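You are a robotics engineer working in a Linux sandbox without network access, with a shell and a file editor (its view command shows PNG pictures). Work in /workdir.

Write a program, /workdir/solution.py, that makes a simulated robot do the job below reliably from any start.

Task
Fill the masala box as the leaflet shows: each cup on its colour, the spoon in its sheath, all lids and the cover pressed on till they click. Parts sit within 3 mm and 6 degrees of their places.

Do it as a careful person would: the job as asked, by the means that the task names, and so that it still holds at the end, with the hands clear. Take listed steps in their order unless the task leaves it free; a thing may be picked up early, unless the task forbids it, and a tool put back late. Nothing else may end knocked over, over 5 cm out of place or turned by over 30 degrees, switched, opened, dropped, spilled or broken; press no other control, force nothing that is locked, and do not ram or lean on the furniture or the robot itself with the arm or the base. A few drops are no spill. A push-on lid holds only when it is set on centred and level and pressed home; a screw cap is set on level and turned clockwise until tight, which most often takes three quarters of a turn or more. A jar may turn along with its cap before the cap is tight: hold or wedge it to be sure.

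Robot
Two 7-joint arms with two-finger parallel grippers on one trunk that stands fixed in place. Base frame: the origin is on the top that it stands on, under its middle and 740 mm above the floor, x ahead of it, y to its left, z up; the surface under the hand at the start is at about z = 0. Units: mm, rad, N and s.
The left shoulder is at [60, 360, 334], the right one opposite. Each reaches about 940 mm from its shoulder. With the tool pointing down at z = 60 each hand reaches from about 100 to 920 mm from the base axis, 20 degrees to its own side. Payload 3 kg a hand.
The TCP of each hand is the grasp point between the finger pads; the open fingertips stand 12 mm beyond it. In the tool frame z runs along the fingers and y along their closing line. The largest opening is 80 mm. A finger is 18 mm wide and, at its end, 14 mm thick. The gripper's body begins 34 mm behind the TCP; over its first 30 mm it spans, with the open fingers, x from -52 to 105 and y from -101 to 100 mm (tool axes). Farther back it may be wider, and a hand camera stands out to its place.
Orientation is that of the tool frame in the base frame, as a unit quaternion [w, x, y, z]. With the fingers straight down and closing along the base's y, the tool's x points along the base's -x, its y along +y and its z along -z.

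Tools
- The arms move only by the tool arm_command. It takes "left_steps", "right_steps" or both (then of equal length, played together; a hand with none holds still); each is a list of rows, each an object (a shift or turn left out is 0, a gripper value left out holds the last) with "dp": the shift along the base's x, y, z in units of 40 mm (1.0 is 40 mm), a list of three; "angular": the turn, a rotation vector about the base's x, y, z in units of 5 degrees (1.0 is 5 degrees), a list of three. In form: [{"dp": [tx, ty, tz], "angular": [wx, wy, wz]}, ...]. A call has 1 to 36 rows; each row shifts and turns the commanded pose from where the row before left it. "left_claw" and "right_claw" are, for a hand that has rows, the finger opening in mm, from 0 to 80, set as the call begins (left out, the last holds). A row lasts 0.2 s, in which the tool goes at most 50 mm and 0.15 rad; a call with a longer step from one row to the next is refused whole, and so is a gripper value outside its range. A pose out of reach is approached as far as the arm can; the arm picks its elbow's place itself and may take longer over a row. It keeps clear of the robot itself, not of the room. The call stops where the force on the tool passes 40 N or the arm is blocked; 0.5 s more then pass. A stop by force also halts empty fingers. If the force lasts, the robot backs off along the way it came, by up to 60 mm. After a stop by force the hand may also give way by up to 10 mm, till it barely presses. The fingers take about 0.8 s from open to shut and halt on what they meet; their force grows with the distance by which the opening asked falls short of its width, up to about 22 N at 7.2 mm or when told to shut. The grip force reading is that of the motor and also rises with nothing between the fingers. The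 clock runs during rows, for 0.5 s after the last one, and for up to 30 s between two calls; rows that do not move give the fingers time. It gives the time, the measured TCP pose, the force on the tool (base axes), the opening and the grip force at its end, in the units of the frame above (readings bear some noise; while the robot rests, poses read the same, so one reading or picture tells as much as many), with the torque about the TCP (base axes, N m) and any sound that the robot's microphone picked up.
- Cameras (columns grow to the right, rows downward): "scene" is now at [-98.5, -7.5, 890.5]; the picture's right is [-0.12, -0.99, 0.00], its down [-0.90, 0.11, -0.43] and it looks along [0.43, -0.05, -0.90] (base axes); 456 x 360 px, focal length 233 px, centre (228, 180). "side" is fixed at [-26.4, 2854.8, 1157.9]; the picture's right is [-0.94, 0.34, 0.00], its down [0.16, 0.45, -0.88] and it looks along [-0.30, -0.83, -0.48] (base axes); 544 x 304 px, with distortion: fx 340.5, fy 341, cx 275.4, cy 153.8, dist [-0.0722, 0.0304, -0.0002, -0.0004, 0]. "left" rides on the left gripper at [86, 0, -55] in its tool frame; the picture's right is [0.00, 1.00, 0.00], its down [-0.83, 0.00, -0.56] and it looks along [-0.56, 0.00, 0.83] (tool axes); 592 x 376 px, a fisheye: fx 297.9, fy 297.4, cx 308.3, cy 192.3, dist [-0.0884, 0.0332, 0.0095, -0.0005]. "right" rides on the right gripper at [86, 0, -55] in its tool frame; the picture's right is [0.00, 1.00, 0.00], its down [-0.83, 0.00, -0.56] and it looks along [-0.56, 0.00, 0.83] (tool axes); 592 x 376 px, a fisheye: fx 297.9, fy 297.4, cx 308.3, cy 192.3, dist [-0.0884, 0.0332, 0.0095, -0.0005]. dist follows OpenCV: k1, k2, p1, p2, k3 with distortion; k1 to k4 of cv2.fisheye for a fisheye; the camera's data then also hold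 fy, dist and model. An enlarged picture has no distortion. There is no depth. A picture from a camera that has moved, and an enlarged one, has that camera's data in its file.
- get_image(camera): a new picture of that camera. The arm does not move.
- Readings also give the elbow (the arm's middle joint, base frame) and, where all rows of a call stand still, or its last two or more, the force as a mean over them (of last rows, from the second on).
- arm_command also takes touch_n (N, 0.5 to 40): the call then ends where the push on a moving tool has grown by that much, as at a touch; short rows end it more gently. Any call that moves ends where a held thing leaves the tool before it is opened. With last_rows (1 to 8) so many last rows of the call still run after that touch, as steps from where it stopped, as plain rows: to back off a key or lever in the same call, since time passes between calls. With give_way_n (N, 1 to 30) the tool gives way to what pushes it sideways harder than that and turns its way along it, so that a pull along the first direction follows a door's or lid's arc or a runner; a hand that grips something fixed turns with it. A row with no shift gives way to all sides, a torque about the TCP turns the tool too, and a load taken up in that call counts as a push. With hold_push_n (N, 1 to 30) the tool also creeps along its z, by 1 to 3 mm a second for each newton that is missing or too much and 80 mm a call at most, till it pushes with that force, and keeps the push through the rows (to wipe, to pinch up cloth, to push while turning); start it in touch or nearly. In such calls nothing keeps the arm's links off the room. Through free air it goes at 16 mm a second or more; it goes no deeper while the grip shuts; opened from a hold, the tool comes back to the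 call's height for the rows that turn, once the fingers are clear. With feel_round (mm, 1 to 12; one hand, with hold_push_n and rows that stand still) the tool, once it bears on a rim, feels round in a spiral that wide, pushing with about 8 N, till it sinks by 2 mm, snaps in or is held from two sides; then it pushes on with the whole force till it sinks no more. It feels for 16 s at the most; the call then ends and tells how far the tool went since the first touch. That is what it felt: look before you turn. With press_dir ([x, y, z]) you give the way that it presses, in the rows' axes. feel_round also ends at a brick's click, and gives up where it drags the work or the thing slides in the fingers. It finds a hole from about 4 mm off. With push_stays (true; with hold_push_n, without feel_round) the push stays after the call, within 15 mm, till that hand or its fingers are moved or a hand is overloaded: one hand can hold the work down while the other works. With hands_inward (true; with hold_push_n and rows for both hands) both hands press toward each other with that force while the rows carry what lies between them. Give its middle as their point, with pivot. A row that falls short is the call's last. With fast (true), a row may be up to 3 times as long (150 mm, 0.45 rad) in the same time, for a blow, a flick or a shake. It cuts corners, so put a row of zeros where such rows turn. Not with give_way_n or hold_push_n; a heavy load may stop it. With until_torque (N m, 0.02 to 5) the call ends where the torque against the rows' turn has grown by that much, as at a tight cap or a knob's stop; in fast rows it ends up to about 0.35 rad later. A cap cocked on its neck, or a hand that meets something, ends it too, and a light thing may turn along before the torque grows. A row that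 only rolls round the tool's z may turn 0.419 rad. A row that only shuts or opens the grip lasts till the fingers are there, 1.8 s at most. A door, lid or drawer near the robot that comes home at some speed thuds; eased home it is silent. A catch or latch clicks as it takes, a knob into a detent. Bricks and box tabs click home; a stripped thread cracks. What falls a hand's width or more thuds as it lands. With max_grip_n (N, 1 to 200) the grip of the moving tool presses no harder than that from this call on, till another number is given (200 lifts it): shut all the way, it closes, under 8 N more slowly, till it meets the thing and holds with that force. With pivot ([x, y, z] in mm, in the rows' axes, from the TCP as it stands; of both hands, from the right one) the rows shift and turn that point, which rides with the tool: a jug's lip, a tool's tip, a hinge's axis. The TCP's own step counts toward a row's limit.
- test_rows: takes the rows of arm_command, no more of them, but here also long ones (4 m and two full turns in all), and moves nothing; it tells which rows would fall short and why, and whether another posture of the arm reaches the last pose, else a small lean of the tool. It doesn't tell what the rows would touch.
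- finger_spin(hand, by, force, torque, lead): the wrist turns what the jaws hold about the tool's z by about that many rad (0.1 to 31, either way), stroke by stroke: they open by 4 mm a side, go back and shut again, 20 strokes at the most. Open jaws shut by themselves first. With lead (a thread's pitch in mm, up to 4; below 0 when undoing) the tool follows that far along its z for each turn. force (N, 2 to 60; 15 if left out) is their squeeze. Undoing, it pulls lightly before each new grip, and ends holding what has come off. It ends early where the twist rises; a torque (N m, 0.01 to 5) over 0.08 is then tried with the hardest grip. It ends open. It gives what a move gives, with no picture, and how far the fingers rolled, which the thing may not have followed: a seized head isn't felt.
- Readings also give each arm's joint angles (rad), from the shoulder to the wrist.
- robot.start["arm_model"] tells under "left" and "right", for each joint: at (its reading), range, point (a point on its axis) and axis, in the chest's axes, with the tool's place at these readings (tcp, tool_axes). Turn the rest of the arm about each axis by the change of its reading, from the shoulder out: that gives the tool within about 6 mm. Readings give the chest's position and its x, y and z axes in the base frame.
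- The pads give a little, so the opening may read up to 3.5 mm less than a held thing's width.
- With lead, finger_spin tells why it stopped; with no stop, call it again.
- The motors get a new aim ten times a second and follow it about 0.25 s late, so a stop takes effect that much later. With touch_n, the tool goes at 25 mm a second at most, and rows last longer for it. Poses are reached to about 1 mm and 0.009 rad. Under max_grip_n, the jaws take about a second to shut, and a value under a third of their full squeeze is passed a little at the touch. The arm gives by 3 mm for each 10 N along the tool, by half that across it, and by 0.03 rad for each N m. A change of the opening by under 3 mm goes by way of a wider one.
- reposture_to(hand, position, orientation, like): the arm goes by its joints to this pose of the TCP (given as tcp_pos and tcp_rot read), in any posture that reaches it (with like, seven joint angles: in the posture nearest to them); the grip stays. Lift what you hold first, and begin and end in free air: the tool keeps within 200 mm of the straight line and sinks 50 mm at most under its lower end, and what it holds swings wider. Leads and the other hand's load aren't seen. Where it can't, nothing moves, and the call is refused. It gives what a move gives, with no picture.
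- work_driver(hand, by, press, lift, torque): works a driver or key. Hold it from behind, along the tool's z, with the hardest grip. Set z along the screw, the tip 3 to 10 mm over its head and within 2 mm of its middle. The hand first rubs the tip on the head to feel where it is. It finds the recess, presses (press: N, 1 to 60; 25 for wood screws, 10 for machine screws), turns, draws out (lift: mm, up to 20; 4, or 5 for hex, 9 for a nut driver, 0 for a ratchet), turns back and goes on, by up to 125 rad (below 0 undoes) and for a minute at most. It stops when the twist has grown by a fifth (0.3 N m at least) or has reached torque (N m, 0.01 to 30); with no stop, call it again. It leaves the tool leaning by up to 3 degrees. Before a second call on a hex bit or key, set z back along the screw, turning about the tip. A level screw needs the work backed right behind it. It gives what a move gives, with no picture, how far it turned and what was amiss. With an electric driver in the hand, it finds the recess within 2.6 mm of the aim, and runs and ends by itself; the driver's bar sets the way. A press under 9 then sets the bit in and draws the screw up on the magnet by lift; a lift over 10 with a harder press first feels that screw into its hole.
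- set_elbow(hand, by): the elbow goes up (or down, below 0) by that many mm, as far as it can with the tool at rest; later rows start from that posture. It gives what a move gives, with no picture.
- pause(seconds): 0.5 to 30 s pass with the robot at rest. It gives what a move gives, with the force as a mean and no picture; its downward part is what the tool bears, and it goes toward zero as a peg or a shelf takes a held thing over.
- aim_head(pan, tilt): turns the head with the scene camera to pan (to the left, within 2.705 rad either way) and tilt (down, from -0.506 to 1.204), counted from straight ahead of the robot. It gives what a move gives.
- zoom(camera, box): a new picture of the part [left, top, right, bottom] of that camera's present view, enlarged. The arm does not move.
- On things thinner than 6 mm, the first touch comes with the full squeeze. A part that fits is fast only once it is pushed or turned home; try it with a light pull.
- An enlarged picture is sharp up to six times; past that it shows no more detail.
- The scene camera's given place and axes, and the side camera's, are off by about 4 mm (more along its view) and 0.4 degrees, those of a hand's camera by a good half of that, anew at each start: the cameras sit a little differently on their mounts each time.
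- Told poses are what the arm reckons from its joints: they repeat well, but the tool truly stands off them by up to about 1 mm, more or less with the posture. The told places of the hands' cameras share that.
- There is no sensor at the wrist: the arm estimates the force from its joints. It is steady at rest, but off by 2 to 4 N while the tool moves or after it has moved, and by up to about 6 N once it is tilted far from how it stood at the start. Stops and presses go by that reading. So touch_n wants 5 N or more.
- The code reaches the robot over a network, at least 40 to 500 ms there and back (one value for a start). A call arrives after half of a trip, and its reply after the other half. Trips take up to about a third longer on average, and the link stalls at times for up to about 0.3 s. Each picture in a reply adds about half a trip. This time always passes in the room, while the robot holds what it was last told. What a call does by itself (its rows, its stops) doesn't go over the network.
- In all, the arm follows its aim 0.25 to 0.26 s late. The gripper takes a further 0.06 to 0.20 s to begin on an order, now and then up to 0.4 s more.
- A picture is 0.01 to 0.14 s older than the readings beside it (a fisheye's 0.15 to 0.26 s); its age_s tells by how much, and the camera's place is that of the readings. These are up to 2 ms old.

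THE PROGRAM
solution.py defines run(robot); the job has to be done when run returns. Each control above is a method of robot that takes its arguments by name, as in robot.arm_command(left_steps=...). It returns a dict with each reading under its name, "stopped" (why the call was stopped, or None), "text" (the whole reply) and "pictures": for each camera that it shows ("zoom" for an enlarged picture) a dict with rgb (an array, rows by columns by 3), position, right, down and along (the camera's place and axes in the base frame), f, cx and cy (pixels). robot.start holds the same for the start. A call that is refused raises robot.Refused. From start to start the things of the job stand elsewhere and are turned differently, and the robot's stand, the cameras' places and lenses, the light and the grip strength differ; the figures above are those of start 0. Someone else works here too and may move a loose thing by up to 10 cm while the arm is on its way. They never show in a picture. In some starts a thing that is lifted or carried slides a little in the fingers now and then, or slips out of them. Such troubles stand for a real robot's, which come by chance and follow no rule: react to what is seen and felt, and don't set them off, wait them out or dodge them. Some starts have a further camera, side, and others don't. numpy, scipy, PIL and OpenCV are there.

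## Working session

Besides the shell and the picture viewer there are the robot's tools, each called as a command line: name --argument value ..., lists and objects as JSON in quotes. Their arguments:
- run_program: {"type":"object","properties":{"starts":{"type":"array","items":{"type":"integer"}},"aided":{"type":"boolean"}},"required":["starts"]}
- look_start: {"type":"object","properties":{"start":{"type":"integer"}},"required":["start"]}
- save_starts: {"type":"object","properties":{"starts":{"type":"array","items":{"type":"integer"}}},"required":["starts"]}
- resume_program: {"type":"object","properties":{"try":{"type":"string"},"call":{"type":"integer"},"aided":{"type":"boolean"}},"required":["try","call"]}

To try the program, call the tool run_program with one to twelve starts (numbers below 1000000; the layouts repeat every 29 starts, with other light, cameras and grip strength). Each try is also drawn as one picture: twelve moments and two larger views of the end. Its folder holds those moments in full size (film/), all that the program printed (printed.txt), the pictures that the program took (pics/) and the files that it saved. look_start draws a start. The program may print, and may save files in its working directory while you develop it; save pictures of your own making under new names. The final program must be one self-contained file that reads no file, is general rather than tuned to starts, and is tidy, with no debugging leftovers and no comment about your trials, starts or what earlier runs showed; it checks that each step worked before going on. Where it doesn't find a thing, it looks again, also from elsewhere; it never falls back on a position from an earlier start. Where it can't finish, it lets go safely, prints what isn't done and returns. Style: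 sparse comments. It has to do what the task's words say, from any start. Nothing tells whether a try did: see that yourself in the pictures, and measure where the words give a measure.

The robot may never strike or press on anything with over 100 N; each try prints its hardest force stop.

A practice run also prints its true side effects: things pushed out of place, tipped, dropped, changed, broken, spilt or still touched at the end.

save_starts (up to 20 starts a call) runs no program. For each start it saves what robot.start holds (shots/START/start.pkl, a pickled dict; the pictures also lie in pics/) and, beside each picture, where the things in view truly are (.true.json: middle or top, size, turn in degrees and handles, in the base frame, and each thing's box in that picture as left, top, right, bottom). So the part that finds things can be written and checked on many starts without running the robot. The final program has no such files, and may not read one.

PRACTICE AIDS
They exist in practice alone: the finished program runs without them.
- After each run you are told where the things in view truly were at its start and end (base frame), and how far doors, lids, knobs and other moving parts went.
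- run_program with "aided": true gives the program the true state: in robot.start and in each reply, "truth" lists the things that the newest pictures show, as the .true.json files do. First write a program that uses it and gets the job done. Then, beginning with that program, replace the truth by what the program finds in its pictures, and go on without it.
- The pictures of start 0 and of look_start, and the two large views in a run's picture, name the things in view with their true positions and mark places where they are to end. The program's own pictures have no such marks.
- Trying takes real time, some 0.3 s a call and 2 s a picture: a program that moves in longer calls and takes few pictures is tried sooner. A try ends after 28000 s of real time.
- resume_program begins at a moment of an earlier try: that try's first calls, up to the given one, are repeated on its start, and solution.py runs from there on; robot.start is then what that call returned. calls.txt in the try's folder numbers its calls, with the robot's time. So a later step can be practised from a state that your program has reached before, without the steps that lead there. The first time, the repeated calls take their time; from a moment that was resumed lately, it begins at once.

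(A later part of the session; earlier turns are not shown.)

```bash
cd /workdir; cat dev/src/24_find.py dev/src/26_mount.py
```

```text
# ---------------------------------------------------------------- finding things

def tint(rgb):
    red, green, blue = np.moveaxis(np.log(rgb + 8), -1, 0)
    return np.stack([red - green, green - blue, np.log(rgb.max(-1) + 8)], -1)


def floor_kinds(rgb):
    """Where the table and where a board shows."""
    warm, yellow, bright = np.moveaxis(tint(rgb), -1, 0)
    return ((warm < -0.07) & (warm > -0.3) & (yellow > 0.02) & (yellow < 0.26),
            (warm > 0.1) & (warm < 0.38) & (yellow > -0.02) & (yellow < 0.2) & (bright > 3.5) & (bright < 4.85))


def from_above(view, height, step, slant=0.95):
    """A level grid of points under the camera, their colours, and which of them are seen."""
    reach = (view.origin[2] - height) * np.tan(slant)
    x, y = (np.arange(max(low, middle - reach), min(high, middle + reach), step)
            for middle, (low, high) in zip(view.origin, WORK_AREA))
    points = np.stack(np.broadcast_arrays(x[:, None], y, height), -1)
    uv = view.project(points)
    return points, view.sample(view.rgb, uv), (view.sample(view.clear, uv) > 0.99) & (apart(points, view.origin) < reach)


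def peaks(score, least, spacing, most):
    top = (score >= cv2.dilate(score, np.ones((spacing, spacing)))) & (score > least)
    return np.argwhere(top)[np.argsort(-score[top])[:most]]


def ring_places(view, radius, height, least, most):
    """Where a level or tilted ring of this radius may lie."""
    step = 1.5 if radius < 50 else 2.5
    points, rgb, seen = from_above(view, height, step)
    edges = widened(edge_field(rgb) * seen[..., None], 2.0)
    edges /= np.maximum(np.linalg.norm(edges, axis=-1, keepdims=True), 1)
    half, round_, best = int(radius / step) + 3, ring(1, 0, 360)[:, :2], 0
    for squash, angle in [(1, 0)] + [(0.8, a) for a in np.radians([0, 45, 90, 135]) if radius < 50]:
        axes = rot(2, angle)[:2, :2]
        cells = np.round(round_ * [squash, 1] @ axes.T * radius / step).astype(int) + half
        x, y = unit(round_ / [squash, 1] @ axes.T).T
        kernel = np.zeros((2 * half + 1, 2 * half + 1, 2), np.float32)
        np.add.at(kernel, (cells[:, 1], cells[:, 0]), np.stack([x * x - y * y, 2 * x * y], 1) / 360)
        best = np.maximum(best, sum(cv2.filter2D(edges[..., k], -1, kernel[..., k], borderType=cv2.BORDER_CONSTANT)
                                    for k in (0, 1)))
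    return [points[i, j] for i, j in peaks(best * seen, least, 2 * half - 5, most)]


def on_floor(view, point, radius):
    around = point * [1, 1, 0] + ring(radius, 6, 36)
    return np.sum(np.any(floor_kinds(view.colour(around)), 0) & view.shows(around)) > 8


def tint_gap(seen, spice):
    return np.linalg.norm((seen - SPICE_TINTS[spice]) * [1, 0.7, 0.3], axis=-1)


def filling(view, cup):
    """The colour of what is in a cup."""
    return tint(np.median(view.colour(place(np.vstack([ring(r, 31, 24) for r in (9, 13, 16)]), cup.pos, cup.axes)), 0))


def settle(view, thing, leeway, starts=40):
    """Fits a thing that stands on the table, on a board, or tilted on a board's edge."""
    top = np.median(SHAPES[thing.kind][:, 2])
    sight = view.origin - thing.at(top)

    def standing(height):
        return replace(thing, axes=np.eye(3), pos=thing.at(top) + sight * (height + top - thing.at(top)[2]) / sight[2] - top * UP)

    lean = 0.15 if thing.kind == "cover" else 0.5
    loose = [fit(view, guess, [leeway, leeway, rise, lean, lean, 0], starts=starts)
             for guess, rise in ((standing(7.5), 2.5), (thing, 5))]
    fits = [fit(view, standing(height), [leeway, leeway, 0.4, 0, 0, 0], starts=16) for height in (0, BOARD_TOP)]
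    if thing.kind == "cover":
        return max(fits + loose, key=lambda t: t.score)
    return max(fits + [t for t in loose if t.tilt > 0.06 or t.pos[2] > 20], key=lambda t: t.score - 0.02 * (t.tilt > 0))


def as_kind(kind, point, eye):
    """A thing of this kind near the table, its top on the line of sight through a point."""
    top = np.median(SHAPES[kind][:, 2])
    return Thing(kind, point + (eye - point) * (top + 6 - point[2]) / (eye - point)[2] - top * UP)


def small_things(view, kinds):
    """What may be cups, lids or capped cups."""
    for spot in ring_places(view, 26, 25, 0.3, 16):
        if between(view.origin - spot, UP) < 0.8 and on_floor(view, spot, 40):
            best = max((fit(view, as_kind(kind, spot, view.origin), [12, 12, 8, 0.5, 0.5, 0], starts=20) for kind in kinds),
                       key=lambda t: t.score)
            if best.score > 0.55 and view.shows(best.at(20) + ring(28, 0, 20)).mean() > 0.7:
                yield best


def identify(view, thing, kinds):
    """Which of the kinds a small thing is, from an enlarged picture."""
    top = thing.at(np.median(SHAPES[thing.kind][:, 2]))
    guesses = [thing if kind == thing.kind else as_kind(kind, top, view.origin) for kind in kinds]
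    return max((settle(view, guess, 6, 24) for guess in guesses), key=lambda t: t.score)


def hidden_in_box(points, eye, seated):
    """Which points are hidden by the wall or by seated cups; all in the box's axes."""
    def lifted(height):
        return points + (eye - points) * (np.maximum(height - points[..., 2:], 0) / (eye[2] - points[..., 2:]))

    hidden = apart(lifted(66), np.zeros(3)) > 98
    for spice in seated:
        for height in (15, 30, 43):
            hidden |= (points[..., 2] < 30) & (apart(lifted(height), SEATS[spice]) < 29.5)
    return hidden


def box_inside(view, box, seated):
    """The edges in the box that can be seen: free seats and the lids of seated cups."""
    shape = np.vstack([raised(SHAPES["lid"][:-20:2], seat + UP * LID_ON_CUP) if spice in seated
                       else raised(SHAPES["disc"], seat) for spice, seat in SEATS.items()])
    return shape[~hidden_in_box(shape[:, :3], (view.origin - box.pos) @ box.axes, seated)]


def fit_box(view, box, seated, leeway):
    inside = box_inside(view, box, seated)
    box = fit(view, box, leeway, np.vstack([SHAPES["rim"], inside]), starts=16)
    return replace(box, score=min(agreement(view, shape, box) for shape in (SHAPES["rim"], inside)))


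def measure_box(view, box, seated, offset):
    """The box, placed best at the seat or sheath that has this offset."""
    box = fit_box(view, replace(box, pos=box.pos * [1, 1, 0]), seated, [8, 8, 1, 0, 0, 0.1])
    if box.score < 0.45:
        return None
    detail = (raised(SHAPES["sheath"], SHEATH * [1, 1, 0]) if np.allclose(offset, SHEATH) else
              raised(SHAPES["disc"], offset) if offset[2] < 10 else SHAPES["rim"])
    detail = detail[~hidden_in_box(detail[:, :3], (view.origin - box.pos) @ box.axes, seated)]
    near = fit(view, box, [1.5, 1.5, 0, 0, 0, 0], detail, starts=8) if len(detail) > 10 else box
    return near if near.score > 0.6 else box


def seat_tints(view, box, seated):
    """The colour at each seat that can be seen."""
    eye, tints = (view.origin - box.pos) @ box.axes, {}
    for spice, seat in SEATS.items():
        spots = seat + ring(18, 30 * (spice in seated), 20)
        points = place(spots, box.pos, box.axes)
        seen = view.shows(points) & ~hidden_in_box(spots, eye, seated)
        if seen.sum() > 8:
            tints[spice] = tint(np.median(view.colour(points[seen]), 0))
    return tints


def boxes(view, seated):
    for spot in ring_places(view, 99, 66, 0.3, 2):
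        rim = fit(view, Thing("box", spot * [1, 1, 0]), [12, 12, 3, 0, 0, 0], SHAPES["rim"], starts=8)
        options = []
        for yaw in np.radians(np.arange(0, 360, 6)):
            box = replace(rim, axes=rot(2, yaw))
            gaps = [min(tint_gap(seen, spice), 0.7) for spice, seen in seat_tints(view, box, seated).items()]
            if len(gaps) > 3:
                options.append((np.mean(gaps) - 0.2 * agreement(view, box_inside(view, box, seated), box, 4.0), yaw))
        if options and rim.score > 0.4:
            box = fit_box(view, replace(rim, axes=rot(2, min(options)[1])), seated, [6, 6, 3, 0, 0, 0.15])
            if box.score > 0.45:
                yield box


def covers(view):
    for spot in ring_places(view, 99, 20, 0.3, 2):
        cover = fit(view, Thing("cover", spot - 12 * UP), [14, 14, 8, 0.15, 0.15, 0], starts=20)
        if cover.score > 0.55 and on_floor(view, spot, 60):
            yield cover


def holders(view):
    points, rgb, seen = from_above(view, BOARD_TOP + 20, 1.5, 0.7)
    warm, yellow, bright = np.moveaxis(tint(rgb), -1, 0)
    wood = seen & (warm > 0.08) & (warm < 0.32) & (yellow > 0.22) & (yellow < 0.6) & (bright > 4.5)
    share = [cv2.blur(wood.astype(np.float32), (size, size)) for size in (13, 31)]
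    for i, j in peaks(share[0] - 2 * share[1], 0.12, 21, 5):
        holder = fit(view, Thing("holder", points[i, j] - 20 * UP), [7, 7, 0, 0, 0, 0], starts=12)
        if holder.score > 0.5 and on_floor(view, holder.pos, 20):
            yield holder


def measure_holder(view, thing):
    """The spoon's holder, or the spoon that stands in it."""
    holder = fit(view, replace(thing, kind="holder"), [8, 8, 1, 0, 0, 0], starts=20)
    if holder.score < 0.4:
        return None
    if thing.kind == "holder":
        return holder
    yaws = rot(2, np.radians(np.arange(0, 360, 3)))
    scores = agreement(view, SHAPES["spoon"], replace(holder, axes=yaws), 2.0)
    spoon = replace(holder, kind="spoon", axes=yaws[np.argmax(scores)])
    spoon = fit(view, spoon, [0.7, 0.7, 0.5, 0.03, 0.03, 0.1], spoon_shape(view, spoon)[:-64], starts=12)
    return spoon if spoon.score > 0.3 else None


def best_of(sightings, spacing):
    """One thing for each place, from (view, thing) pairs: the clearest sighting of the likeliest kind."""
    def worth(pair):
        return pair[1].score - 0.3 * between(pair[0].origin - pair[1].pos, UP) ** 2

    things, rest = [], sorted(sightings, key=worth, reverse=True)
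    while rest:
        middle = rest[0][1].at(20)
        same = [pair for pair in rest if apart(pair[1].at(20), middle) < spacing]
        rest = [pair for pair in rest if apart(pair[1].at(20), middle) >= spacing]
        things.append(max(same, key=lambda pair: sum((worth(p) - 0.4) ** 2 for p in same if p[1].kind == pair[1].kind))[1])
    return things


def name_cups(cups, spices):
    """Gives each spice the cup of its colour."""
    if not cups or not spices:
        return []
    cost = np.array([[tint_gap(cup.tint, spice) - 0.3 * cup.score for spice in spices] for cup in cups])
    return [replace(cups[i], spice=spices[j]) for i, j in zip(*linear_sum_assignment(np.minimum(cost, 0.3)))
            if cost[i, j] < 0.3]


def map_room(views, room):
    """Finds the boards, the walls and the leaflet from where table and boards were seen."""
    x, y = (np.arange(low, high, FLOOR_STEP) for low, high in WORK_AREA)
    points = np.stack(np.broadcast_arrays(x[:, None], y, 4.0), -1)
    table, board = np.any([np.array(floor_kinds(view.colour(points))) & view.shows(points) for view in views], 0)
    table, board = (cv2.morphologyEx(m.astype(np.uint8), cv2.MORPH_OPEN, np.ones((3, 3))) for m in (table, board))
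    soft = [cv2.GaussianBlur(m.astype(np.float32), None, 20 / FLOOR_STEP) for m in (table & ~board, board & ~table)]
    room.floor = np.dstack([points[..., :2], BOARD_TOP * (soft[1] + 1e-3) / (soft[0] + soft[1] + 2e-3)])
    free = (table | board) > 0
    room.right_wall = y[np.argmax(free[(x > 150) & (x < 600)].mean(0) > 0.4)]
    room.back_wall = x[np.nonzero(free.sum(1) > 100 / FLOOR_STEP)[0].max(initial=len(x) // 2)]
    for thing in room.things:
        free |= apart(points, thing.pos) < SIZE[thing.kind][0] + 8
    taken = ~free & (x[:, None] > 400) & (x[:, None] < room.back_wall - 60) & (y > room.right_wall + 20) & (y < 480)
    taken = cv2.morphologyEx(taken.astype(np.uint8), cv2.MORPH_OPEN, np.ones((11, 41)))
    count, labels, stats, _ = cv2.connectedComponentsWithStats(taken)
    if count > 1:
        rows, columns = np.nonzero(labels == 1 + np.argmax(stats[1:, cv2.CC_STAT_AREA]))
        room.leaflet = (x[rows.min()] - 5, y[columns.min()] - 10, y[columns.max()] + 10)


def mount_error(shots, box):
    """How a hand camera is shifted and turned on its mount (tool axes), from (view, tool axes) of the empty box."""
    leeway = np.r_[3, 3, 3, 0.006, 0.006, 0.006, 20, 20, 0.1]
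    change, views = np.zeros(9), [copy(view) for view, _ in shots]
    for blur in np.repeat([8.0, 4.0, 2.0, 1.0], 5):
        firmness, force = np.diag(leeway ** -2.0), -change / leeway ** 2
        moved = replace(box, pos=box.pos * [1, 1, 0] + [*change[6:8], 0], axes=rot(2, change[8]) @ box.axes)
        for view, (told, tool) in zip(views, shots):
            view.origin, view.axes = told.origin + tool @ change[:3], turn(tool @ change[3:6]) @ told.axes
            shape = np.vstack([SHAPES["rim"], box_inside(view, moved, ())])
            points, across, seen = outline(view, shape, moved.pos, moved.axes)
            match, offset, clear = pull(view, points, across, blur)
            slope = np.hstack([-across @ tool, -np.cross(points - view.origin, across) @ tool,
                               across[:, :2], np.cross(points - moved.pos, across)[:, 2:]])
            weighted = slope.T * seen * clear * match / (blur * view.pixel(moved.pos)) ** 2
            firmness, force = firmness + weighted @ slope, force + weighted @ offset
        change += np.linalg.solve(firmness, force)
    return change[:6], replace(moved, score=min(agreement(view, SHAPES["rim"], moved) for view in views))
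```

```bash
cd /workdir; cat dev/src/30_arm.py dev/src/40_rig.py dev/src/50_eyes.py
```

```text
# ---------------------------------------------------------------- the arms

UPPER_ARM = np.array([82.5, 0.0, 316.0])
FOREARM = np.array([-82.5, 0.0, 384.0])
WRIST_TO_TCP = np.array([-88.0, 0.0, 207.0])
# Balls (x, y, z, radius) round the links: shoulder, upper arm, elbow, forearm, wrist.
LINK_BALLS = [np.array(b, float) for b in (
    [(0, 60, 0, 62), (0, -60, 0, 62)],
    [(0, 0, 100, 62), (0, 0, 200, 62)],
    [(0, 55, 0, 60), (0, -55, 0, 60), (-82, 0, 110, 60)],
    [(0, 0, -200, 58), (0, 60, -120, 50), (0, 75, -50, 50), (0, 70, 0, 55)],
    [(0, 0, 0, 52), (-88, 0, 0, 50), (-88, 0, 60, 47)])]
LINK_RADII = np.concatenate(LINK_BALLS)[:, 3]
WRIST_BALLS = 6
HAND_BODY = np.array(
    [(x, y, z) for x in (-22, 22) for y in np.linspace(-101, 101, 9) for z in (-34, -50, -67, -83, -100)]
    + [(x, y, z) for x, z in ((-37, -40), (-52, -45), (-52, -64), (-52, -83), (94, -48), (107, -67), (70, -65))
       for y in (-18, 0, 18)], float)


def finger_points(opening):
    half = opening / 2
    return np.array([(s * x, t * (half + y), z) for s in (-1, 0, 1) for t in (-1, 1)
                     for x, y, z in ((9, 0, 12), (9, 14, 12), (10, 14, -3), (11, 22, -12), (13, 31, -22))])


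def hand_bodies(opening):
    """Convex bodies round the fingers and the palm."""
    fingers = finger_points(opening)
    fingers = np.vstack([fingers, fingers * [1, 1, 0] - 34 * UP]) * [1.15, 1, 1]
    palm = np.array([(x, y, z) for x in (25, -25) for y in np.linspace(-105, 105, 15) for z in (-30, -60)], float)
    return [palm] + [np.vstack([fingers[s * fingers[:, 1] > 0] + [0, s * y, 1] for y in (-0.5, 2)]) for s in (1, -1)]


class Arm:
    """Kinematics of one arm, with what is known of its hand."""

    def __init__(self, name, model, chest):
        self.name = name
        self.shoulder = np.add(chest, model["point"][0])
        self.low, self.high = np.array(model["range"]).T
        self.sign = np.ones(7)
        self.sign[::2] = np.sign(model["axis"][0][2])
        self.mount = None
        self.load = None
        self.opening = 80.0
        self.rest = None

    def forward(self, q):
        """TCP, tool axes and the middles of the link balls for rows of joint angles."""
        q = np.atleast_2d(q) * self.sign
        r1 = rot(2, q[:, 0])
        r3 = r1 @ rot(1, q[:, 1]) @ rot(2, q[:, 2])
        r4 = r3 @ rot(1, q[:, 3])
        r5 = r4 @ rot(2, q[:, 4])
        r6 = r5 @ rot(1, q[:, 5])
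        shoulder = np.tile(self.shoulder, (len(q), 1))
        elbow = shoulder + r3 @ UPPER_ARM
        wrist = elbow + r4 @ FOREARM
        frames = zip(LINK_BALLS, (shoulder, shoulder, elbow, wrist, wrist), (r1, r3, r4, r5, r6))
        balls = np.concatenate([place(b[:, :3], origin, axes) for b, origin, axes in frames], 1)
        return wrist + r6 @ WRIST_TO_TCP, r6 @ rot(2, q[:, 6]), balls

    def inverse(self, tcp, axes, roll):
        """Joint angles (4 branches, n, 7) for n poses, each with its last joint given; NaN if none."""
        r6 = axes @ rot(2, -roll)
        reach = tcp - self.shoulder - r6 @ WRIST_TO_TCP
        a, b = np.linalg.norm(UPPER_ARM), np.linalg.norm(FOREARM)
        v6 = np.einsum("nij,ni->nj", r6, reach)
        found = []
        with np.errstate(invalid="ignore"):
            q4 = (np.arccos((np.sum(reach ** 2, -1) - a * a - b * b) / (2 * a * b))
                  + between(UPPER_ARM, UP) + between(FOREARM, UP))
            v4 = rot(1, -q4) @ UPPER_ARM + FOREARM
            for s in (1, -1):
                q6 = s * np.arccos(v4[:, 2] / np.hypot(v6[:, 0], v6[:, 2])) - np.arctan2(v6[:, 0], v6[:, 2])
                v5 = np.einsum("nij,nj->ni", rot(1, q6), v6)
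                q5 = np.arctan2(0, v4[:, 0]) - np.arctan2(v5[:, 1], v5[:, 0])
                r3 = r6 @ rot(1, -q6) @ rot(2, -q5) @ rot(1, -q4)
                for t in (1, -1):
                    found.append(np.stack([
                        np.arctan2(t * r3[:, 1, 2], t * r3[:, 0, 2]), t * np.arccos(r3[:, 2, 2]),
                        np.arctan2(t * r3[:, 2, 1], -t * r3[:, 2, 0]), q4, q5, q6, roll], -1))
        middle = (self.low + self.high) / 2
        return wrap(np.array(found) * self.sign - middle) + middle

    def plain_roll(self, tcp, axes):
        """The last joint's angle that puts the wrist between the shoulder and the tool."""
        outward = np.einsum("nij,ni->nj", axes, (tcp - self.shoulder) * [1, 1, 0])
        return -np.arctan2(-outward[:, 1], -outward[:, 0])

    def slack(self, q):
        return np.nan_to_num(np.minimum(q - self.low, self.high - q).min(-1), nan=-1.0)


# ---------------------------------------------------------------- moving

REST = np.array([330.0, 520.0, 520.0])


@dataclass
class Approach:
    """The tool's way from free air, through a gate, to where it works."""
    axes: np.ndarray
    start: np.ndarray
    gate: np.ndarray
    end: np.ndarray
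    cost: float = 0.0


def pose_only(axes, tcp, cost=0.0):
    return Approach(axes, tcp, tcp, tcp, cost)


class Rig:
    """Moves the arms without touching the room."""

    def __init__(self, robot, room):
        self.robot, self.room, self.state = robot, room, robot.start
        self.arms = [Arm(name, robot.start["arm_model"][name], robot.start["chest position"])
                     for name in ("left", "right")]
        self.failed, self.still = [], False
        for arm, side in zip(self.arms, (1, -1)):
            tcp, axes = REST[None] * [1, side, 1], tool_down([0.0])
            options = arm.inverse(tcp, axes, arm.plain_roll(tcp, axes))[:, 0]
            arm.rest = min(options[arm.slack(options) > 0.1], key=lambda q: abs(q[2]) + abs(q[4]))

    def read(self, arm, what):
        return np.array(self.state[f"{arm.name}_{what}"])

    def pose(self, arm):
        return self.read(arm, "tcp_pos"), Rotation.from_quat(np.roll(self.read(arm, "tcp_rot"), -1)).as_matrix()

    def joints(self, arm):
        return self.read(arm, "joint angles")

    def other(self, arm):
        return self.arms[arm is self.arms[0]]

    def hand_gap(self, tcp, axes, opening, load=None, skip=()):
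        """The distance of a hand and its load to the room, and their points."""
        body = place(HAND_BODY if load is None else np.vstack([HAND_BODY, load.hull()]), tcp, axes)
        fingers = place(finger_points(opening), tcp, axes)
        gaps = self.room.gap(body, skip), self.room.above_floor(body), self.room.gap(fingers, skip, True)
        return np.concatenate(gaps, -1).min(-1), np.concatenate([body, fingers], -2)

    def gaps(self, arm, q, other_q, opening, load=None, skip=()):
        """For rows of joint angles: the distances to the room and to the robot itself."""
        tcp, axes, balls = arm.forward(q)
        room, hand = self.hand_gap(tcp, axes, opening, load, skip)
        room = np.minimum(room, (self.room.gap(balls[:, 4:], skip) - LINK_RADII[4:]).min(1))
        points = np.concatenate([balls[:, 4:], hand], 1)
        radii = np.concatenate([LINK_RADII[4:], np.zeros(hand.shape[1])])
        far = len(LINK_RADII) - 4 - WRIST_BALLS
        own = np.minimum(self.column_gap(points[:, far:], arm.shoulder, 68) - radii[far:],
                         self.ball_gap(points[:, far:], balls[:, :3], LINK_RADII[:3]) - radii[far:]).min(1)
        other = self.other(arm)
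        other_tcp, other_axes, other_balls = other.forward(other_q)
        other_hand = place(np.array([(0, -70, -55), (0, 70, -55), (0, 0, -25), (80, 0, -55)]), other_tcp, other_axes)
        rest = np.min([
            self.ball_gap(points, np.concatenate([other_balls, other_hand], 1), np.r_[LINK_RADII, [55] * 4]) - 20,
            self.column_gap(points, other.shoulder, 75), self.column_gap(points, np.array([-10, 0, 950]), 65)], 0)
        return room, np.minimum(own, (rest - radii).min(1))

    @staticmethod
    def column_gap(points, top, radius):
        return np.hypot(apart(points, top), np.maximum(points[..., 2] - top[2], 0)) - radius

    @staticmethod
    def ball_gap(points, middles, radii):
        return np.min([np.linalg.norm(points - middles[:, None, k], axis=-1) - r for k, r in enumerate(radii)], 0)

    def postures(self, arm, approaches, opening, skip=(), nearness=0.4, enough=4):
        """The feasible approaches as (cost, approach, joint angles at its start), best first."""
        ends = (np.array([getattr(a, k) for a in approaches]) for k in ("end", "axes"))
        approaches = [a for a, gap in zip(approaches, self.hand_gap(*ends, opening, None, skip)[0]) if gap > 2]
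        if not approaches:
            return []
        spread = np.radians(np.arange(-180, 180, 10))
        which = np.repeat(np.arange(len(approaches)), len(spread))
        axes, start, gate, end, cost = (np.array([getattr(a, k) for a in approaches], float)[which]
                                        for k in ("axes", "start", "gate", "end", "cost"))
        for way in self.failed:
            cost += 3 * ((np.linalg.norm(end - way.end, axis=1) < 20) & (np.abs(axes - way.axes).max((1, 2)) < 0.5))
        roll = arm.plain_roll(end, axes) + np.tile(spread, len(approaches))
        q = np.array([arm.inverse(tcp, axes, roll) for tcp in (start, gate, end)])
        slack, sweep = arm.slack(q).min(0), np.ptp(q, axis=0)
        branch, i = np.nonzero((slack > 0.07) & (sweep[..., 3:].max(-1) < 0.8))
        q, slack, sweep = q[:, branch, i], slack[branch, i], sweep[branch, i]
        cost = (cost[i] + 5 * np.maximum(0.3 - slack, 0) + 0.6 * np.abs(q[2, :, 2]) + 0.4 * np.abs(q[2, :, 4])
                + 0.5 * sweep.max(1, initial=0) + nearness * np.abs(q[0] - self.joints(arm)).max(1, initial=0))
        found, other_q = {}, self.other(arm).rest
        for batch in np.array_split(np.argsort(cost), max(1, len(cost) // 60)):
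            if not len(batch) or (len(found) >= enough and cost[batch[0]] > min(f[0] for f in found.values())):
                break
            room, own = np.minimum(self.gaps(arm, q[0, batch], other_q, opening, arm.load, skip),
                                   self.gaps(arm, q[2, batch], other_q, opening, None, skip))
            total = cost[batch] + 0.15 * np.maximum(20 - room, 0) + 0.15 * np.maximum(42 - own, 0)
            for k in np.nonzero((room > 2) & (own > 27))[0]:
                n = which[i[batch[k]]]
                if total[k] < found.get(n, [np.inf])[0]:
                    found[n] = (total[k], approaches[n], q[0, batch[k]])
        return sorted(found.values(), key=lambda f: f[0])

    def handiest(self, approaches):
        return min(self.arms, key=lambda arm: min((f[0] for f in self.postures(arm, approaches, arm.opening)), default=np.inf))

    def route(self, arm, goal):
        """Joint angles to pass through on a clear way to the goal, by a lazily checked road map."""
        start = self.joints(arm)
        gaps = partial(self.gaps, arm, other_q=self.joints(self.other(arm)), opening=arm.opening, load=arm.load)
        upright = arm.load.axes if arm.load else DOWN
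        tcp, axes, _ = arm.forward([start, goal])
        room, own = gaps([start, goal])
        least_room, least_own = min(15, room.min() - 1), min(38, own.min() - 2)
        lowest = min(tcp[:, 2].min() - 15, 130)
        lean = 1.2 if arm.load is None else 0.3 if arm.load.kind == "cup" else 0.7
        lean = max(lean, between(axes @ upright[:, 2], UP).max() + 0.05)

        def fine(q):
            p, r, _ = arm.forward(q)
            a, b = gaps(q)
            return (a > least_room) & (b > least_own) & (p[:, 2] > lowest) & (between(r @ upright[:, 2], UP) < lean)

        def clear(a, b):
            return fine(np.linspace(a, b, int(np.abs(a - b).max() / 0.04) + 3)[1:-1]).all()

        if clear(start, goal):
            return [goal]
        n = 6000
        share = RANDOM.uniform(-0.1, 1.1, (n, 1))
        via = tcp[0] + share * (tcp[1] - tcp[0]) + RANDOM.normal(size=(n, 3)) * [70, 70, 50] + [15, 0, 25]
        level = rot(2, RANDOM.uniform(-np.pi, np.pi, n)) @ upright.T
        nodes = arm.inverse(via, level, RANDOM.uniform(-np.pi, np.pi, n)).reshape(-1, 7)
        nodes = nodes[arm.slack(nodes) > 0.1]
        detour = np.linalg.norm(nodes - start, axis=1) + np.linalg.norm(nodes - goal, axis=1)
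        nodes = nodes[np.argsort(detour * RANDOM.uniform(1, 1.5, len(nodes)))[:700]]
        nodes = np.vstack([start, goal, nodes[fine(nodes)][:350]])
        length = np.linalg.norm(nodes[:, None] - nodes, axis=-1)
        cost, passed = length + 0.25 * length ** 2 + 0.5, set()
        for _ in range(400):
            _, before = dijkstra(cost, indices=0, return_predecessors=True)
            if before[1] < 0:
                break
            way = [1]
            while way[0]:
                way.insert(0, before[way[0]])
            for a, b in zip(way, way[1:]):
                if (a, b) not in passed and not clear(nodes[a], nodes[b]):
                    cost[a, b] = cost[b, a] = 0
                    break
                passed.add((a, b))
            else:
                k, short = 0, []
                while way[k] != 1:
                    k = next(j for j in range(len(way) - 1, k, -1) if j == k + 1 or clear(nodes[way[k]], nodes[way[j]]))
                    short.append(nodes[way[k]])
                return short
        raise NoWay(f"no clear way for the {arm.name} arm")

    def call(self, arm, control, **arguments):
        """Runs one of the robot's controls and makes sure that the hand still has its load."""
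        try:
            self.state = getattr(self.robot, control)(**arguments)
        except self.robot.Refused as why:
            raise NoWay(f"{control} was refused: {why}")
        self.still = control == "pause"
        arm.opening = max(float(self.read(arm, "width")), 0.0)
        if arm.load and (arm.opening < 4 or "left the" in (self.state["stopped"] or "")):
            kind, arm.load = arm.load.kind, None
            raise Lost(f"the {kind} slipped out of the {arm.name} hand")
        return self.state

    def repose(self, arm, goal, halvings=2):
        """Goes by the joints; in halves where the tool would swing wide or the robot finds no way."""
        start = self.joints(arm)
        tcp, axes, _ = arm.forward(np.linspace(start, goal, 17))
        wide = (np.linalg.norm(tcp - np.linspace(tcp[0], tcp[-1], 17), axis=1).max() > 170
                or tcp[:, 2].min() < tcp[[0, -1], 2].min() - 40)
        if not wide:
            try:
                self.call(arm, "reposture_to", hand=arm.name, position=tcp[-1].tolist(), like=goal.tolist(),
                          orientation=np.roll(Rotation.from_matrix(axes[-1]).as_quat(), 1).tolist())
                if self.state["stopped"]:
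                    raise Trouble(self.state["stopped"])
                return
            except NoWay:
                if not halvings:
                    raise
        for q in ((start + goal) / 2, goal):
            self.repose(arm, q, halvings - (not wide))

    def travel(self, arm, goal):
        if np.abs(goal - self.joints(arm)).max() > 0.02:
            for q in self.route(arm, goal):
                self.repose(arm, q)

    def park(self, arm):
        if np.abs(arm.rest - self.joints(arm)).max() > 0.15:
            self.travel(arm, arm.rest)

    def rows(self, arm, legs, axes):
        """Rows from the tool's pose through (place, row length) pairs; the first leg also turns it."""
        here, now = self.pose(arm)
        spin, rows = Rotation.from_matrix(axes @ now.T).as_rotvec(), []
        for there, step in legs:
            n = int(max(1, np.ceil(np.linalg.norm(there - here) / step), np.ceil(np.linalg.norm(spin) / 0.1)))
            rows += [{"dp": ((there - here) / n / 40).tolist(), "angular": (np.degrees(spin) / n / 5).tolist()}] * n
            here, spin = there, np.zeros(3)
        return {f"{arm.name}_steps": rows}

    def reaches(self, arm, way):
        rows = self.rows(arm, [(way.gate, 25), (way.end, 25)], way.axes)
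        return "every row is in reach" in self.robot.test_rows(**rows)["text"]

    def go(self, arm, approaches, skip=()):
        """Goes to the start of the best approach that the arm can follow."""
        self.park(self.other(arm))
        why = f"the {arm.name} arm cannot get there"
        for _, way, q in self.postures(arm, approaches, arm.opening, skip)[:6]:
            try:
                self.travel(arm, q)
            except NoWay as trouble:
                why = trouble
                continue
            if way.end is way.start or self.reaches(arm, way):
                return way
        raise NoWay(why)

    def slide(self, arm, legs, axes=None, **options):
        """Straight moves; tells whether something stopped them."""
        self.call(arm, "arm_command", **self.rows(arm, legs, self.pose(arm)[1] if axes is None else axes), **options)
        return bool(self.state["stopped"]) or "hand out of reach" in self.state["text"]

    def calm(self, arm):
        if not self.still:
            self.call(arm, "pause", seconds=0.5)

    def stay(self, arm, rows=1, **options):
        self.call(arm, "arm_command", **{f"{arm.name}_steps": [{}] * rows}, **options)

    def grip(self, arm, opening, force=200):
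        self.stay(arm, **{f"{arm.name}_claw": float(opening)}, max_grip_n=force)
        return arm.opening
# ---------------------------------------------------------------- looking

CAMERA = np.array([86.0, 0.0, -55.0])


def outlooks(point, distance=350):
    """Poses in which the hand camera looks down on a point."""
    sight = rot(1, np.radians(-24)) @ UP
    axes = [(tool_down(yaw, np.radians(pitch)), cost) for pitch, cost in ((24, 0), (12, 0.5)) for yaw in YAWS]
    return [pose_only(a, point - a @ (distance * sight + CAMERA), cost) for a, cost in axes]


def slant_outlooks(thing, distance=210):
    """Poses in which the hand camera sees a thing aslant."""
    poses = []
    for pitch, cost in ((0, 0), (15, 0), (30, 0.6)):
        for aside in (-0.6, -0.3, 0, 0.3, 0.6):
            sight = unit(np.array([-0.4, aside, 1]))
            for axes in tool_down(YAWS, np.radians(pitch)):
                slant = between(-axes @ sight, thing.axis)
                if 0.55 < slant < 0.85:
                    poses.append(pose_only(axes, thing.at(25) - axes @ (distance * sight + CAMERA), cost))
    return poses


class Eyes:
    """Takes pictures with the hand cameras."""

    def __init__(self, rig):
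        self.rig, self.lenses, self.balance = rig, {}, {}
        for arm in rig.arms:
            picture, (tcp, axes) = rig.state["pictures"][arm.name], rig.pose(arm)
            origin, camera = self.told(picture)
            self.lenses[arm] = Lens(picture, (origin - tcp) @ axes, axes.T @ camera)
            self.balance[arm] = np.ones(3, np.float32)

    @staticmethod
    def told(picture):
        return np.array(picture["position"]), np.array([picture["right"], picture["down"], picture["along"]]).T

    def view(self, arm, picture):
        tcp, axes = self.rig.pose(arm)
        origin, camera = self.told(picture)
        if arm.mount is not None:
            origin, camera = origin + axes @ arm.mount[:3], turn(axes @ arm.mount[3:]) @ camera
        view = View(picture, origin, camera).without(place(body, tcp, axes) for body in hand_bodies(arm.opening))
        if view.fisheye is not None:
            shanks = [(11, s * (arm.opening / 2 + y), -z) for s in (1, -1) for y in range(13, 21) for z in range(16, 25)]
            grey = np.median(view.colour(place(np.array(shanks), tcp, axes)), 0)
            self.balance[arm] = grey.mean() / grey
        view.rgb *= self.balance[arm]
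        return view

    def past_load(self, arm, view):
        if arm.load is None or arm.load.kind == "cover":
            return view
        return view.without([arm.load.carried(*self.rig.pose(arm)).hull()])

    def wide(self, arm):
        self.rig.calm(arm)
        return self.past_load(arm, self.view(arm, self.rig.robot.get_image(camera=arm.name)["pictures"][arm.name]))

    def close(self, arm, points):
        """An enlarged picture that takes in these points."""
        self.rig.calm(arm)
        lens, (tcp, axes) = self.lenses[arm], self.rig.pose(arm)
        uv = lens.project((points - tcp) @ axes)
        half = np.clip(np.ptp(uv, axis=0).max() / 2 + 22, 60, lens.size.min() / 2)
        middle = np.clip((uv.min(0) + uv.max(0)) / 2, half, lens.size - half)
        box = np.clip(np.r_[middle - half, middle + half], 0, np.tile(lens.size, 2))
        return self.view(arm, self.rig.robot.zoom(camera=arm.name, box=box.tolist())["pictures"]["zoom"])
```

```bash
cd /workdir; cat dev/src/55_grips.py; sed -n 1,230p dev/src/60_job.py
```

```text
# ---------------------------------------------------------------- holding and placing

# Opening before the grip, width when held, and squeeze.
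GRIPS = {"lid": (30, 13, 200), "capped": (30, 13, 200), "cup": (70, 52, 200), "cover": (46, 26, 200),
         "spoon": (28, 15.7, 12)}
PITCH_COSTS = {0: 0, 15: 0.1, 30: 0.8, -15: 0.8, 40: 1.6, -27: 2, 50: 2.5, -38: 3, 60: 3.2, -48: 4, 70: 4}


def holds(kind, leans=(0,)):
    """The ways to hold a kind of thing, plainest first: the thing in the tool's axes, with a cost."""
    thing = Thing(kind, np.zeros(3))
    if kind == "spoon":
        return [(thing.seen_from(np.array([-5, 0, 53]), tool_down(yaw, np.radians(pitch))), cost)
                for yaw, pitch, cost in ((0, -10, 0), (np.pi, 10, 3))]
    tips = {"lid": 12.5, "capped": 12.5 + LID_ON_CUP, "cup": 10, "cover": 16}[kind]
    return [(thing.seen_from(UP * (tips + 12 * np.cos(pitch) + 9 * abs(np.sin(pitch)) + 20 * abs(lean)),
                             rot(0, lean) @ tool_down(0, pitch)), cost)
            for pitch, cost in zip(np.radians(list(PITCH_COSTS)), PITCH_COSTS.values()) for lean in leans]


def squared(load):
    """A load as the closing pads leave it: midway between them and square to their faces."""
    height = SIZE[load.kind][1] - 5
    axes = swing(load.axis, load.axis * [1, 0, 1]) @ load.axes
    return replace(load, axes=axes, pos=load.at(height) * [1, 0, 1] - height * axes[:, 2])


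@dataclass
class Berth:
    """Where a thing's foot is or is to be, fixed to the thing that is looked at for it."""
    on: Thing
    offset: tuple = (0, 0, 0)
    lift: float = 25
    back: tuple = (0, 0, -70)
    pitches: tuple = (-90, 90)

    @property
    def foot(self):
        return self.on.pos + self.on.axes @ self.offset

    @property
    def skip(self):
        return () if self.on.kind == "box" else (self.on,)

    def outskirts(self):
        """What a picture of the berth has to take in."""
        if self.on.kind in ("box", "spot"):
            return self.foot + np.vstack([ring(60, z, 8) for z in (0, 30)])
        return self.on.hull()

    def way(self, hold, axes):
        """The approach that turns the tool least from these axes."""
        if hold.kind == "spoon":
            axes = self.on.axes @ hold.axes.T
        else:
            axes = swing(axes @ hold.axis, self.on.axis) @ axes
        end = self.foot - axes @ hold.pos
        gate = end + self.lift * self.on.axis
        return Approach(axes, gate + axes @ self.back, gate, end)

    def ways(self, hold):
        yaws = [0.0] if hold.kind == "spoon" else np.radians(np.arange(0, 360, 10))
        return [self.way(hold, self.on.axes @ rot(2, yaw) @ hold.axes.T) for yaw in yaws]

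    def suits(self, hold):
        return self.pitches[0] < np.degrees(np.arctan2(hold.axis[0], -hold.axis[2])) < self.pitches[1]
# ---------------------------------------------------------------- keeping track of the things

SURVEY = {"left": ((500, 350), (250, 350), (250, 100), (500, 100)),
          "right": ((500, -150), (250, -150), (250, -400), (250, -620), (500, -620), (500, -400))}
SURVEY_SHIFTS = ((0, 0), (90, 120), (-70, -90))
SMALL = ("cup", "lid", "capped")


class Lookout:
    """Finds and measures the things."""

    def __init__(self, robot):
        self.room = Room()
        self.rig = Rig(robot, self.room)
        self.eyes = Eyes(self.rig)
        self.seated, self.capped = [], []
        self.stowed = self.surveyed = False

    def one(self, kind):
        things = self.room.all(kind)
        if not things:
            raise Missing(f"no {kind} is to be seen")
        return things[0]

    def cup(self, spice):
        for thing in self.room.things:
            if thing.spice == spice:
                return thing
        raise Missing(f"the {spice} cup is not to be seen")

    def sightings(self, arm, view, kinds, known=()):
        """(view, thing) pairs from a wide view; small things not yet well known get an enlarged picture."""
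        finders = {"box": partial(boxes, seated=self.seated), "cover": covers, "holder": holders}
        seen = [(view, thing) for kind in kinds if kind in finders for thing in finders[kind](view)]
        small = [kind for kind in kinds if kind in SMALL]
        for thing in small_things(view, small) if small else ():
            near = [t.score for _, t in known if t.kind in SMALL and apart(t.at(20), thing.at(20)) < 25]
            if max(near, default=0) < 0.7 and len(near) < 3:
                close = self.eyes.past_load(arm, self.eyes.close(arm, thing.hull()))
                thing = identify(close, thing, small)
                if thing.score > 0.48:
                    seen.append((close, replace(thing, tint=filling(view, thing))))
        return seen

    def survey(self):
        """Looks over the whole table, and again from other places while something is missing."""
        left = [spice for spice in SEATS if spice not in self.seated]
        unlidded = [spice for spice in left if spice not in self.capped]
        wanted = {"box": 1, "cover": 1, "holder": int(not self.stowed), "cup": len(unlidded), "lid": len(unlidded),
                  "capped": len(left) - len(unlidded)}
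        views, seen = [], []
        for shift in SURVEY_SHIFTS:
            for arm in self.rig.arms:
                for aim in SURVEY[arm.name]:
                    try:
                        self.rig.go(arm, outlooks(np.r_[np.add(aim, shift), 0]))
                    except NoWay:
                        continue
                    views.append(self.eyes.wide(arm))
                    seen += self.sightings(arm, views[-1], [kind for kind in wanted if wanted[kind]], seen)
            self.take_stock(seen, unlidded)
            map_room(views, self.room)
            if all(len(self.room.all(kind)) >= count for kind, count in wanted.items()):
                break
        self.surveyed = True

    def take_stock(self, seen, unlidded):
        def best(kinds, spacing):
            return best_of([pair for pair in seen if pair[1].kind in kinds], spacing)

        box, cover = best(["box"], 150)[:1], best(["cover"], 150)[:1]
        small = [t for t in best(SMALL, 40) if all(apart(t.pos, b.pos) > 110 for b in box)]
        cups = name_cups([t for t in small if t.kind == "cup"], unlidded)
        lids = [t for t in small if t.kind == "lid"][:len(unlidded)]
        capped = [replace(t, spice=spice) for t, spice in zip((t for t in small if t.kind == "capped"),
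                                                              (s for s in self.capped if s not in self.seated))]
        things = box + cover + cups + lids + capped
        holder = [h for h in best(["holder"], 30) if all(apart(h.pos, t.pos) > SIZE[t.kind][0] for t in things)][:1]
        self.room.things = things + (holder or self.room.all("holder"))
        if not self.stowed:
            self.room.things += [replace(h, kind="spoon") for h in self.room.all("holder")]

    def calibrate(self, arm):
        """Learns how the hand's camera is mounted by turning it over the box."""
        box, shots = self.one("box"), []
        self.rig.go(arm, [pose_only(tool_down(yaw), box.at(170)) for yaw in YAWS])
        tcp, axes = self.rig.pose(arm)
        roll = self.rig.joints(arm)[6]
        for goal in np.clip(roll, arm.low[6] + 1.5, arm.high[6] - 1.5) + np.array([1.2, 0, -1.2]):
            turned = axes @ rot(2, (goal - roll) * arm.sign[6])
            self.rig.slide(arm, [(tcp, 25)], turned)
            shots.append((self.eyes.close(arm, box.hull()), self.rig.pose(arm)[1]))
        mount, found = mount_error(shots, fit_box(shots[1][0], box, (), [10, 10, 6, 0, 0, 0.1]))
        if found.score < 0.45:
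            raise Lost("the box is not where it was seen")
        arm.mount, box.pos, box.axes = mount, found.pos, found.axes

    def measure(self, view, berth):
        """The thing that a berth is fixed to, if it is near where it is thought to be."""
        thing = berth.on
        if thing.kind == "spot":
            points = thing.pos + np.vstack([ring(r, 0, 24) for r in (10, 22, 34)])
            points = points[view.shows(points)]
            return thing if np.sum(~np.any(floor_kinds(view.colour(points)), 0)) < 30 else None
        if thing.kind == "box":
            return measure_box(view, thing, self.seated, berth.offset)
        if thing.kind in ("holder", "spoon"):
            return measure_holder(view, thing)
        if thing.kind == "cup":
            found = fit(view, thing, [5, 5, 0.4 + 3 * thing.tilt, 0, 0, 0])
            return found if found.score > 0.45 and apart(found.pos, thing.pos) < 5 else None
        found = settle(view, thing, 10)
        return found if found.score > 0.52 else None

    def measure_load(self, arm, view):
        tcp, axes = self.rig.pose(arm)
        load = arm.load.carried(tcp, axes)
        shape, leeway = None, np.array([4, 1.5, 4, 0.04, 0.2, 0.04])
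        if load.kind == "spoon":
            shape, leeway = spoon_shape(view, load), np.array([3, 2, 1.5, 0.05, 0.1, 0.05])
        found = fit(view, load, leeway, shape, axes, 24)
        if found.score < 0.55:
            found = max(found, fit(view, load, 2.5 * leeway, shape, axes, 80), key=lambda t: t.score)
        if found.score < 0.3:
            raise Trouble(f"the {load.kind} does not sit well in the hand")
        arm.load = found.seen_from(tcp, axes)

    def sight(self, arm, berth):
        """Measures a berth, and the load with it, in one picture."""
        held = [arm.load.carried(*self.rig.pose(arm)).hull()] if arm.load else []
        view = self.eyes.close(arm, np.vstack([berth.outskirts(), *held]))
        if arm.load:
            self.measure_load(arm, view)
        found = self.measure(self.eyes.past_load(arm, view), berth)
        if found:
            berth.on.pos, berth.on.axes = found.pos, found.axes
        return bool(found)

    def search(self, arm, thing):
        """Looks round for a thing that is no longer where it was."""
        self.rig.go(arm, outlooks(thing.pos * [1, 1, 0], 300))
        kinds = ["holder"] if thing.kind == "spoon" else ["cup", "lid"] if thing.kind in ("cup", "lid") else [thing.kind]
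        known = [(None, replace(t, score=1)) for t in self.room.things if t is not thing and t.kind in SMALL]
        found = [t for _, t in self.sightings(arm, self.eyes.wide(arm), kinds, known)
                 if t.kind == thing.kind.replace("spoon", "holder") and apart(t.pos, thing.pos) < 150
                 and (t.kind != "cup" or tint_gap(t.tint, thing.spice) < 0.4)]
        if not found:
            raise Lost(f"the {thing.kind} is not where it was seen")
        best = max(found, key=lambda t: t.score)
        for moved in [thing] + (self.room.all("holder") if thing.kind == "spoon" else []):
            moved.pos, moved.axes = best.pos, best.axes

    def inspect(self, arm, cup):
        """Measures a cup aslant, as its tilt does not show from straight above."""
        for _ in range(4):
            outlook = self.rig.go(arm, slant_outlooks(cup))
            view = self.eyes.past_load(arm, self.eyes.close(arm, cup.hull()))
            found = max((settle(view, cup, leeway) for leeway in (5, 10)), key=lambda t: t.score)
            if found.score < 0.5 or tint_gap(filling(view, found), cup.spice) > 0.45:
                self.rig.failed.append(outlook)
                self.search(arm, cup)
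                continue
            cup.pos, cup.axes, cup.score = found.pos, found.axes, found.score
            if between(view.origin - cup.pos, cup.axis) > 0.4:
                return
        raise Lost(f"the {cup.spice} cup cannot be made out")

    def sits(self, arm, thing, berth):
        """Looks whether what was let go sits in its place."""
        view = self.eyes.close(arm, np.vstack([thing.hull(), berth.outskirts()]))
        shape = raised(SHAPES["lid"][:-20], LID_ON_CUP * UP) if thing.kind == "capped" else None
        found = fit(view, thing, [5, 5, 0.3 if thing.kind == "spoon" else 5, 0.12, 0.12, 0.1], shape)
        if found.score > 0.4:
            thing.pos, thing.axes = found.pos, found.axes
        if thing.kind != "cover":
            box = fit_box(view.without([thing.hull()]), berth.on, self.seated, [8, 8, 0.5, 0, 0, 0.15])
            if box.score < 0.3:
                return False
            berth.on.pos, berth.on.axes = box.pos, box.axes
        off = found.pos - berth.foot
        return found.score > 0.4 and np.hypot(*off[:2]) < 4 and abs(off[2]) < 2.7 and found.tilt < 0.1

    def free_spots(self, radius):
        """Flat, free places between the arms, the roomiest first."""
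        points = self.room.floor
        level = np.round(points[..., 2] / BOARD_TOP) * BOARD_TOP
        size = int(2 * radius / FLOOR_STEP) + 1
        flat = cv2.erode((np.abs(points[..., 2] - level) < 2).astype(np.uint8), np.ones((size, size))) > 0
        points = np.dstack([points[..., :2], level])[flat]
        room = self.room.gap(points + 10 * UP) - radius
        worth = np.minimum(room, 70) - 0.25 * np.linalg.norm((points[:, :2] - [330, 0]) * [1, 0.6], axis=1)
        worth[(room < 15) | (apart(points, np.array([-10, 0, 0])) < 200) | (points[:, 1] > 420)] = -np.inf
        while np.isfinite(worth.max(initial=-np.inf)):
            spot = points[np.argmax(worth)]
            worth[apart(points, spot) < 50] = -np.inf
            yield Thing("spot", spot)


# ---------------------------------------------------------------- handling the things

TOUCH = 8.0


class Handler(Lookout):
    """Picks things up, sets them down and presses them on."""

    taken_from = None

    def pick_berth(self, thing):
        if thing.kind == "cover":
            return Berth(thing, back=(0, 0, -105))
        if any(apart(box.pos, thing.pos) < 100 for box in self.room.all("box")):
            return Berth(thing, lift=82, back=(-28, 0, -25))
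        return Berth(thing)

    def effort(self, arm, hold, berth):
        found = berth.suits(hold) and self.rig.postures(arm, berth.ways(hold), GRIPS[hold.kind][0], berth.skip, 0, 1)
        return found[0][0] if found else np.inf

    def choose(self, things, onward, leans=(0,)):
        """The easiest arm, hold and thing; onward(arm, hold) tells the effort of what follows."""
        best = (np.inf, None, None, None)
        for hold, cost in holds(things[0].kind, leans):
            for arm in self.rig.arms:
                rest = cost + onward(arm, hold) if cost < best[0] else np.inf
                for thing in things:
                    if rest < best[0]:
                        total = rest + self.effort(arm, hold, self.pick_berth(thing))
                        best = min(best, (total, arm, hold, thing), key=lambda option: option[0])
        return best[1:]
```

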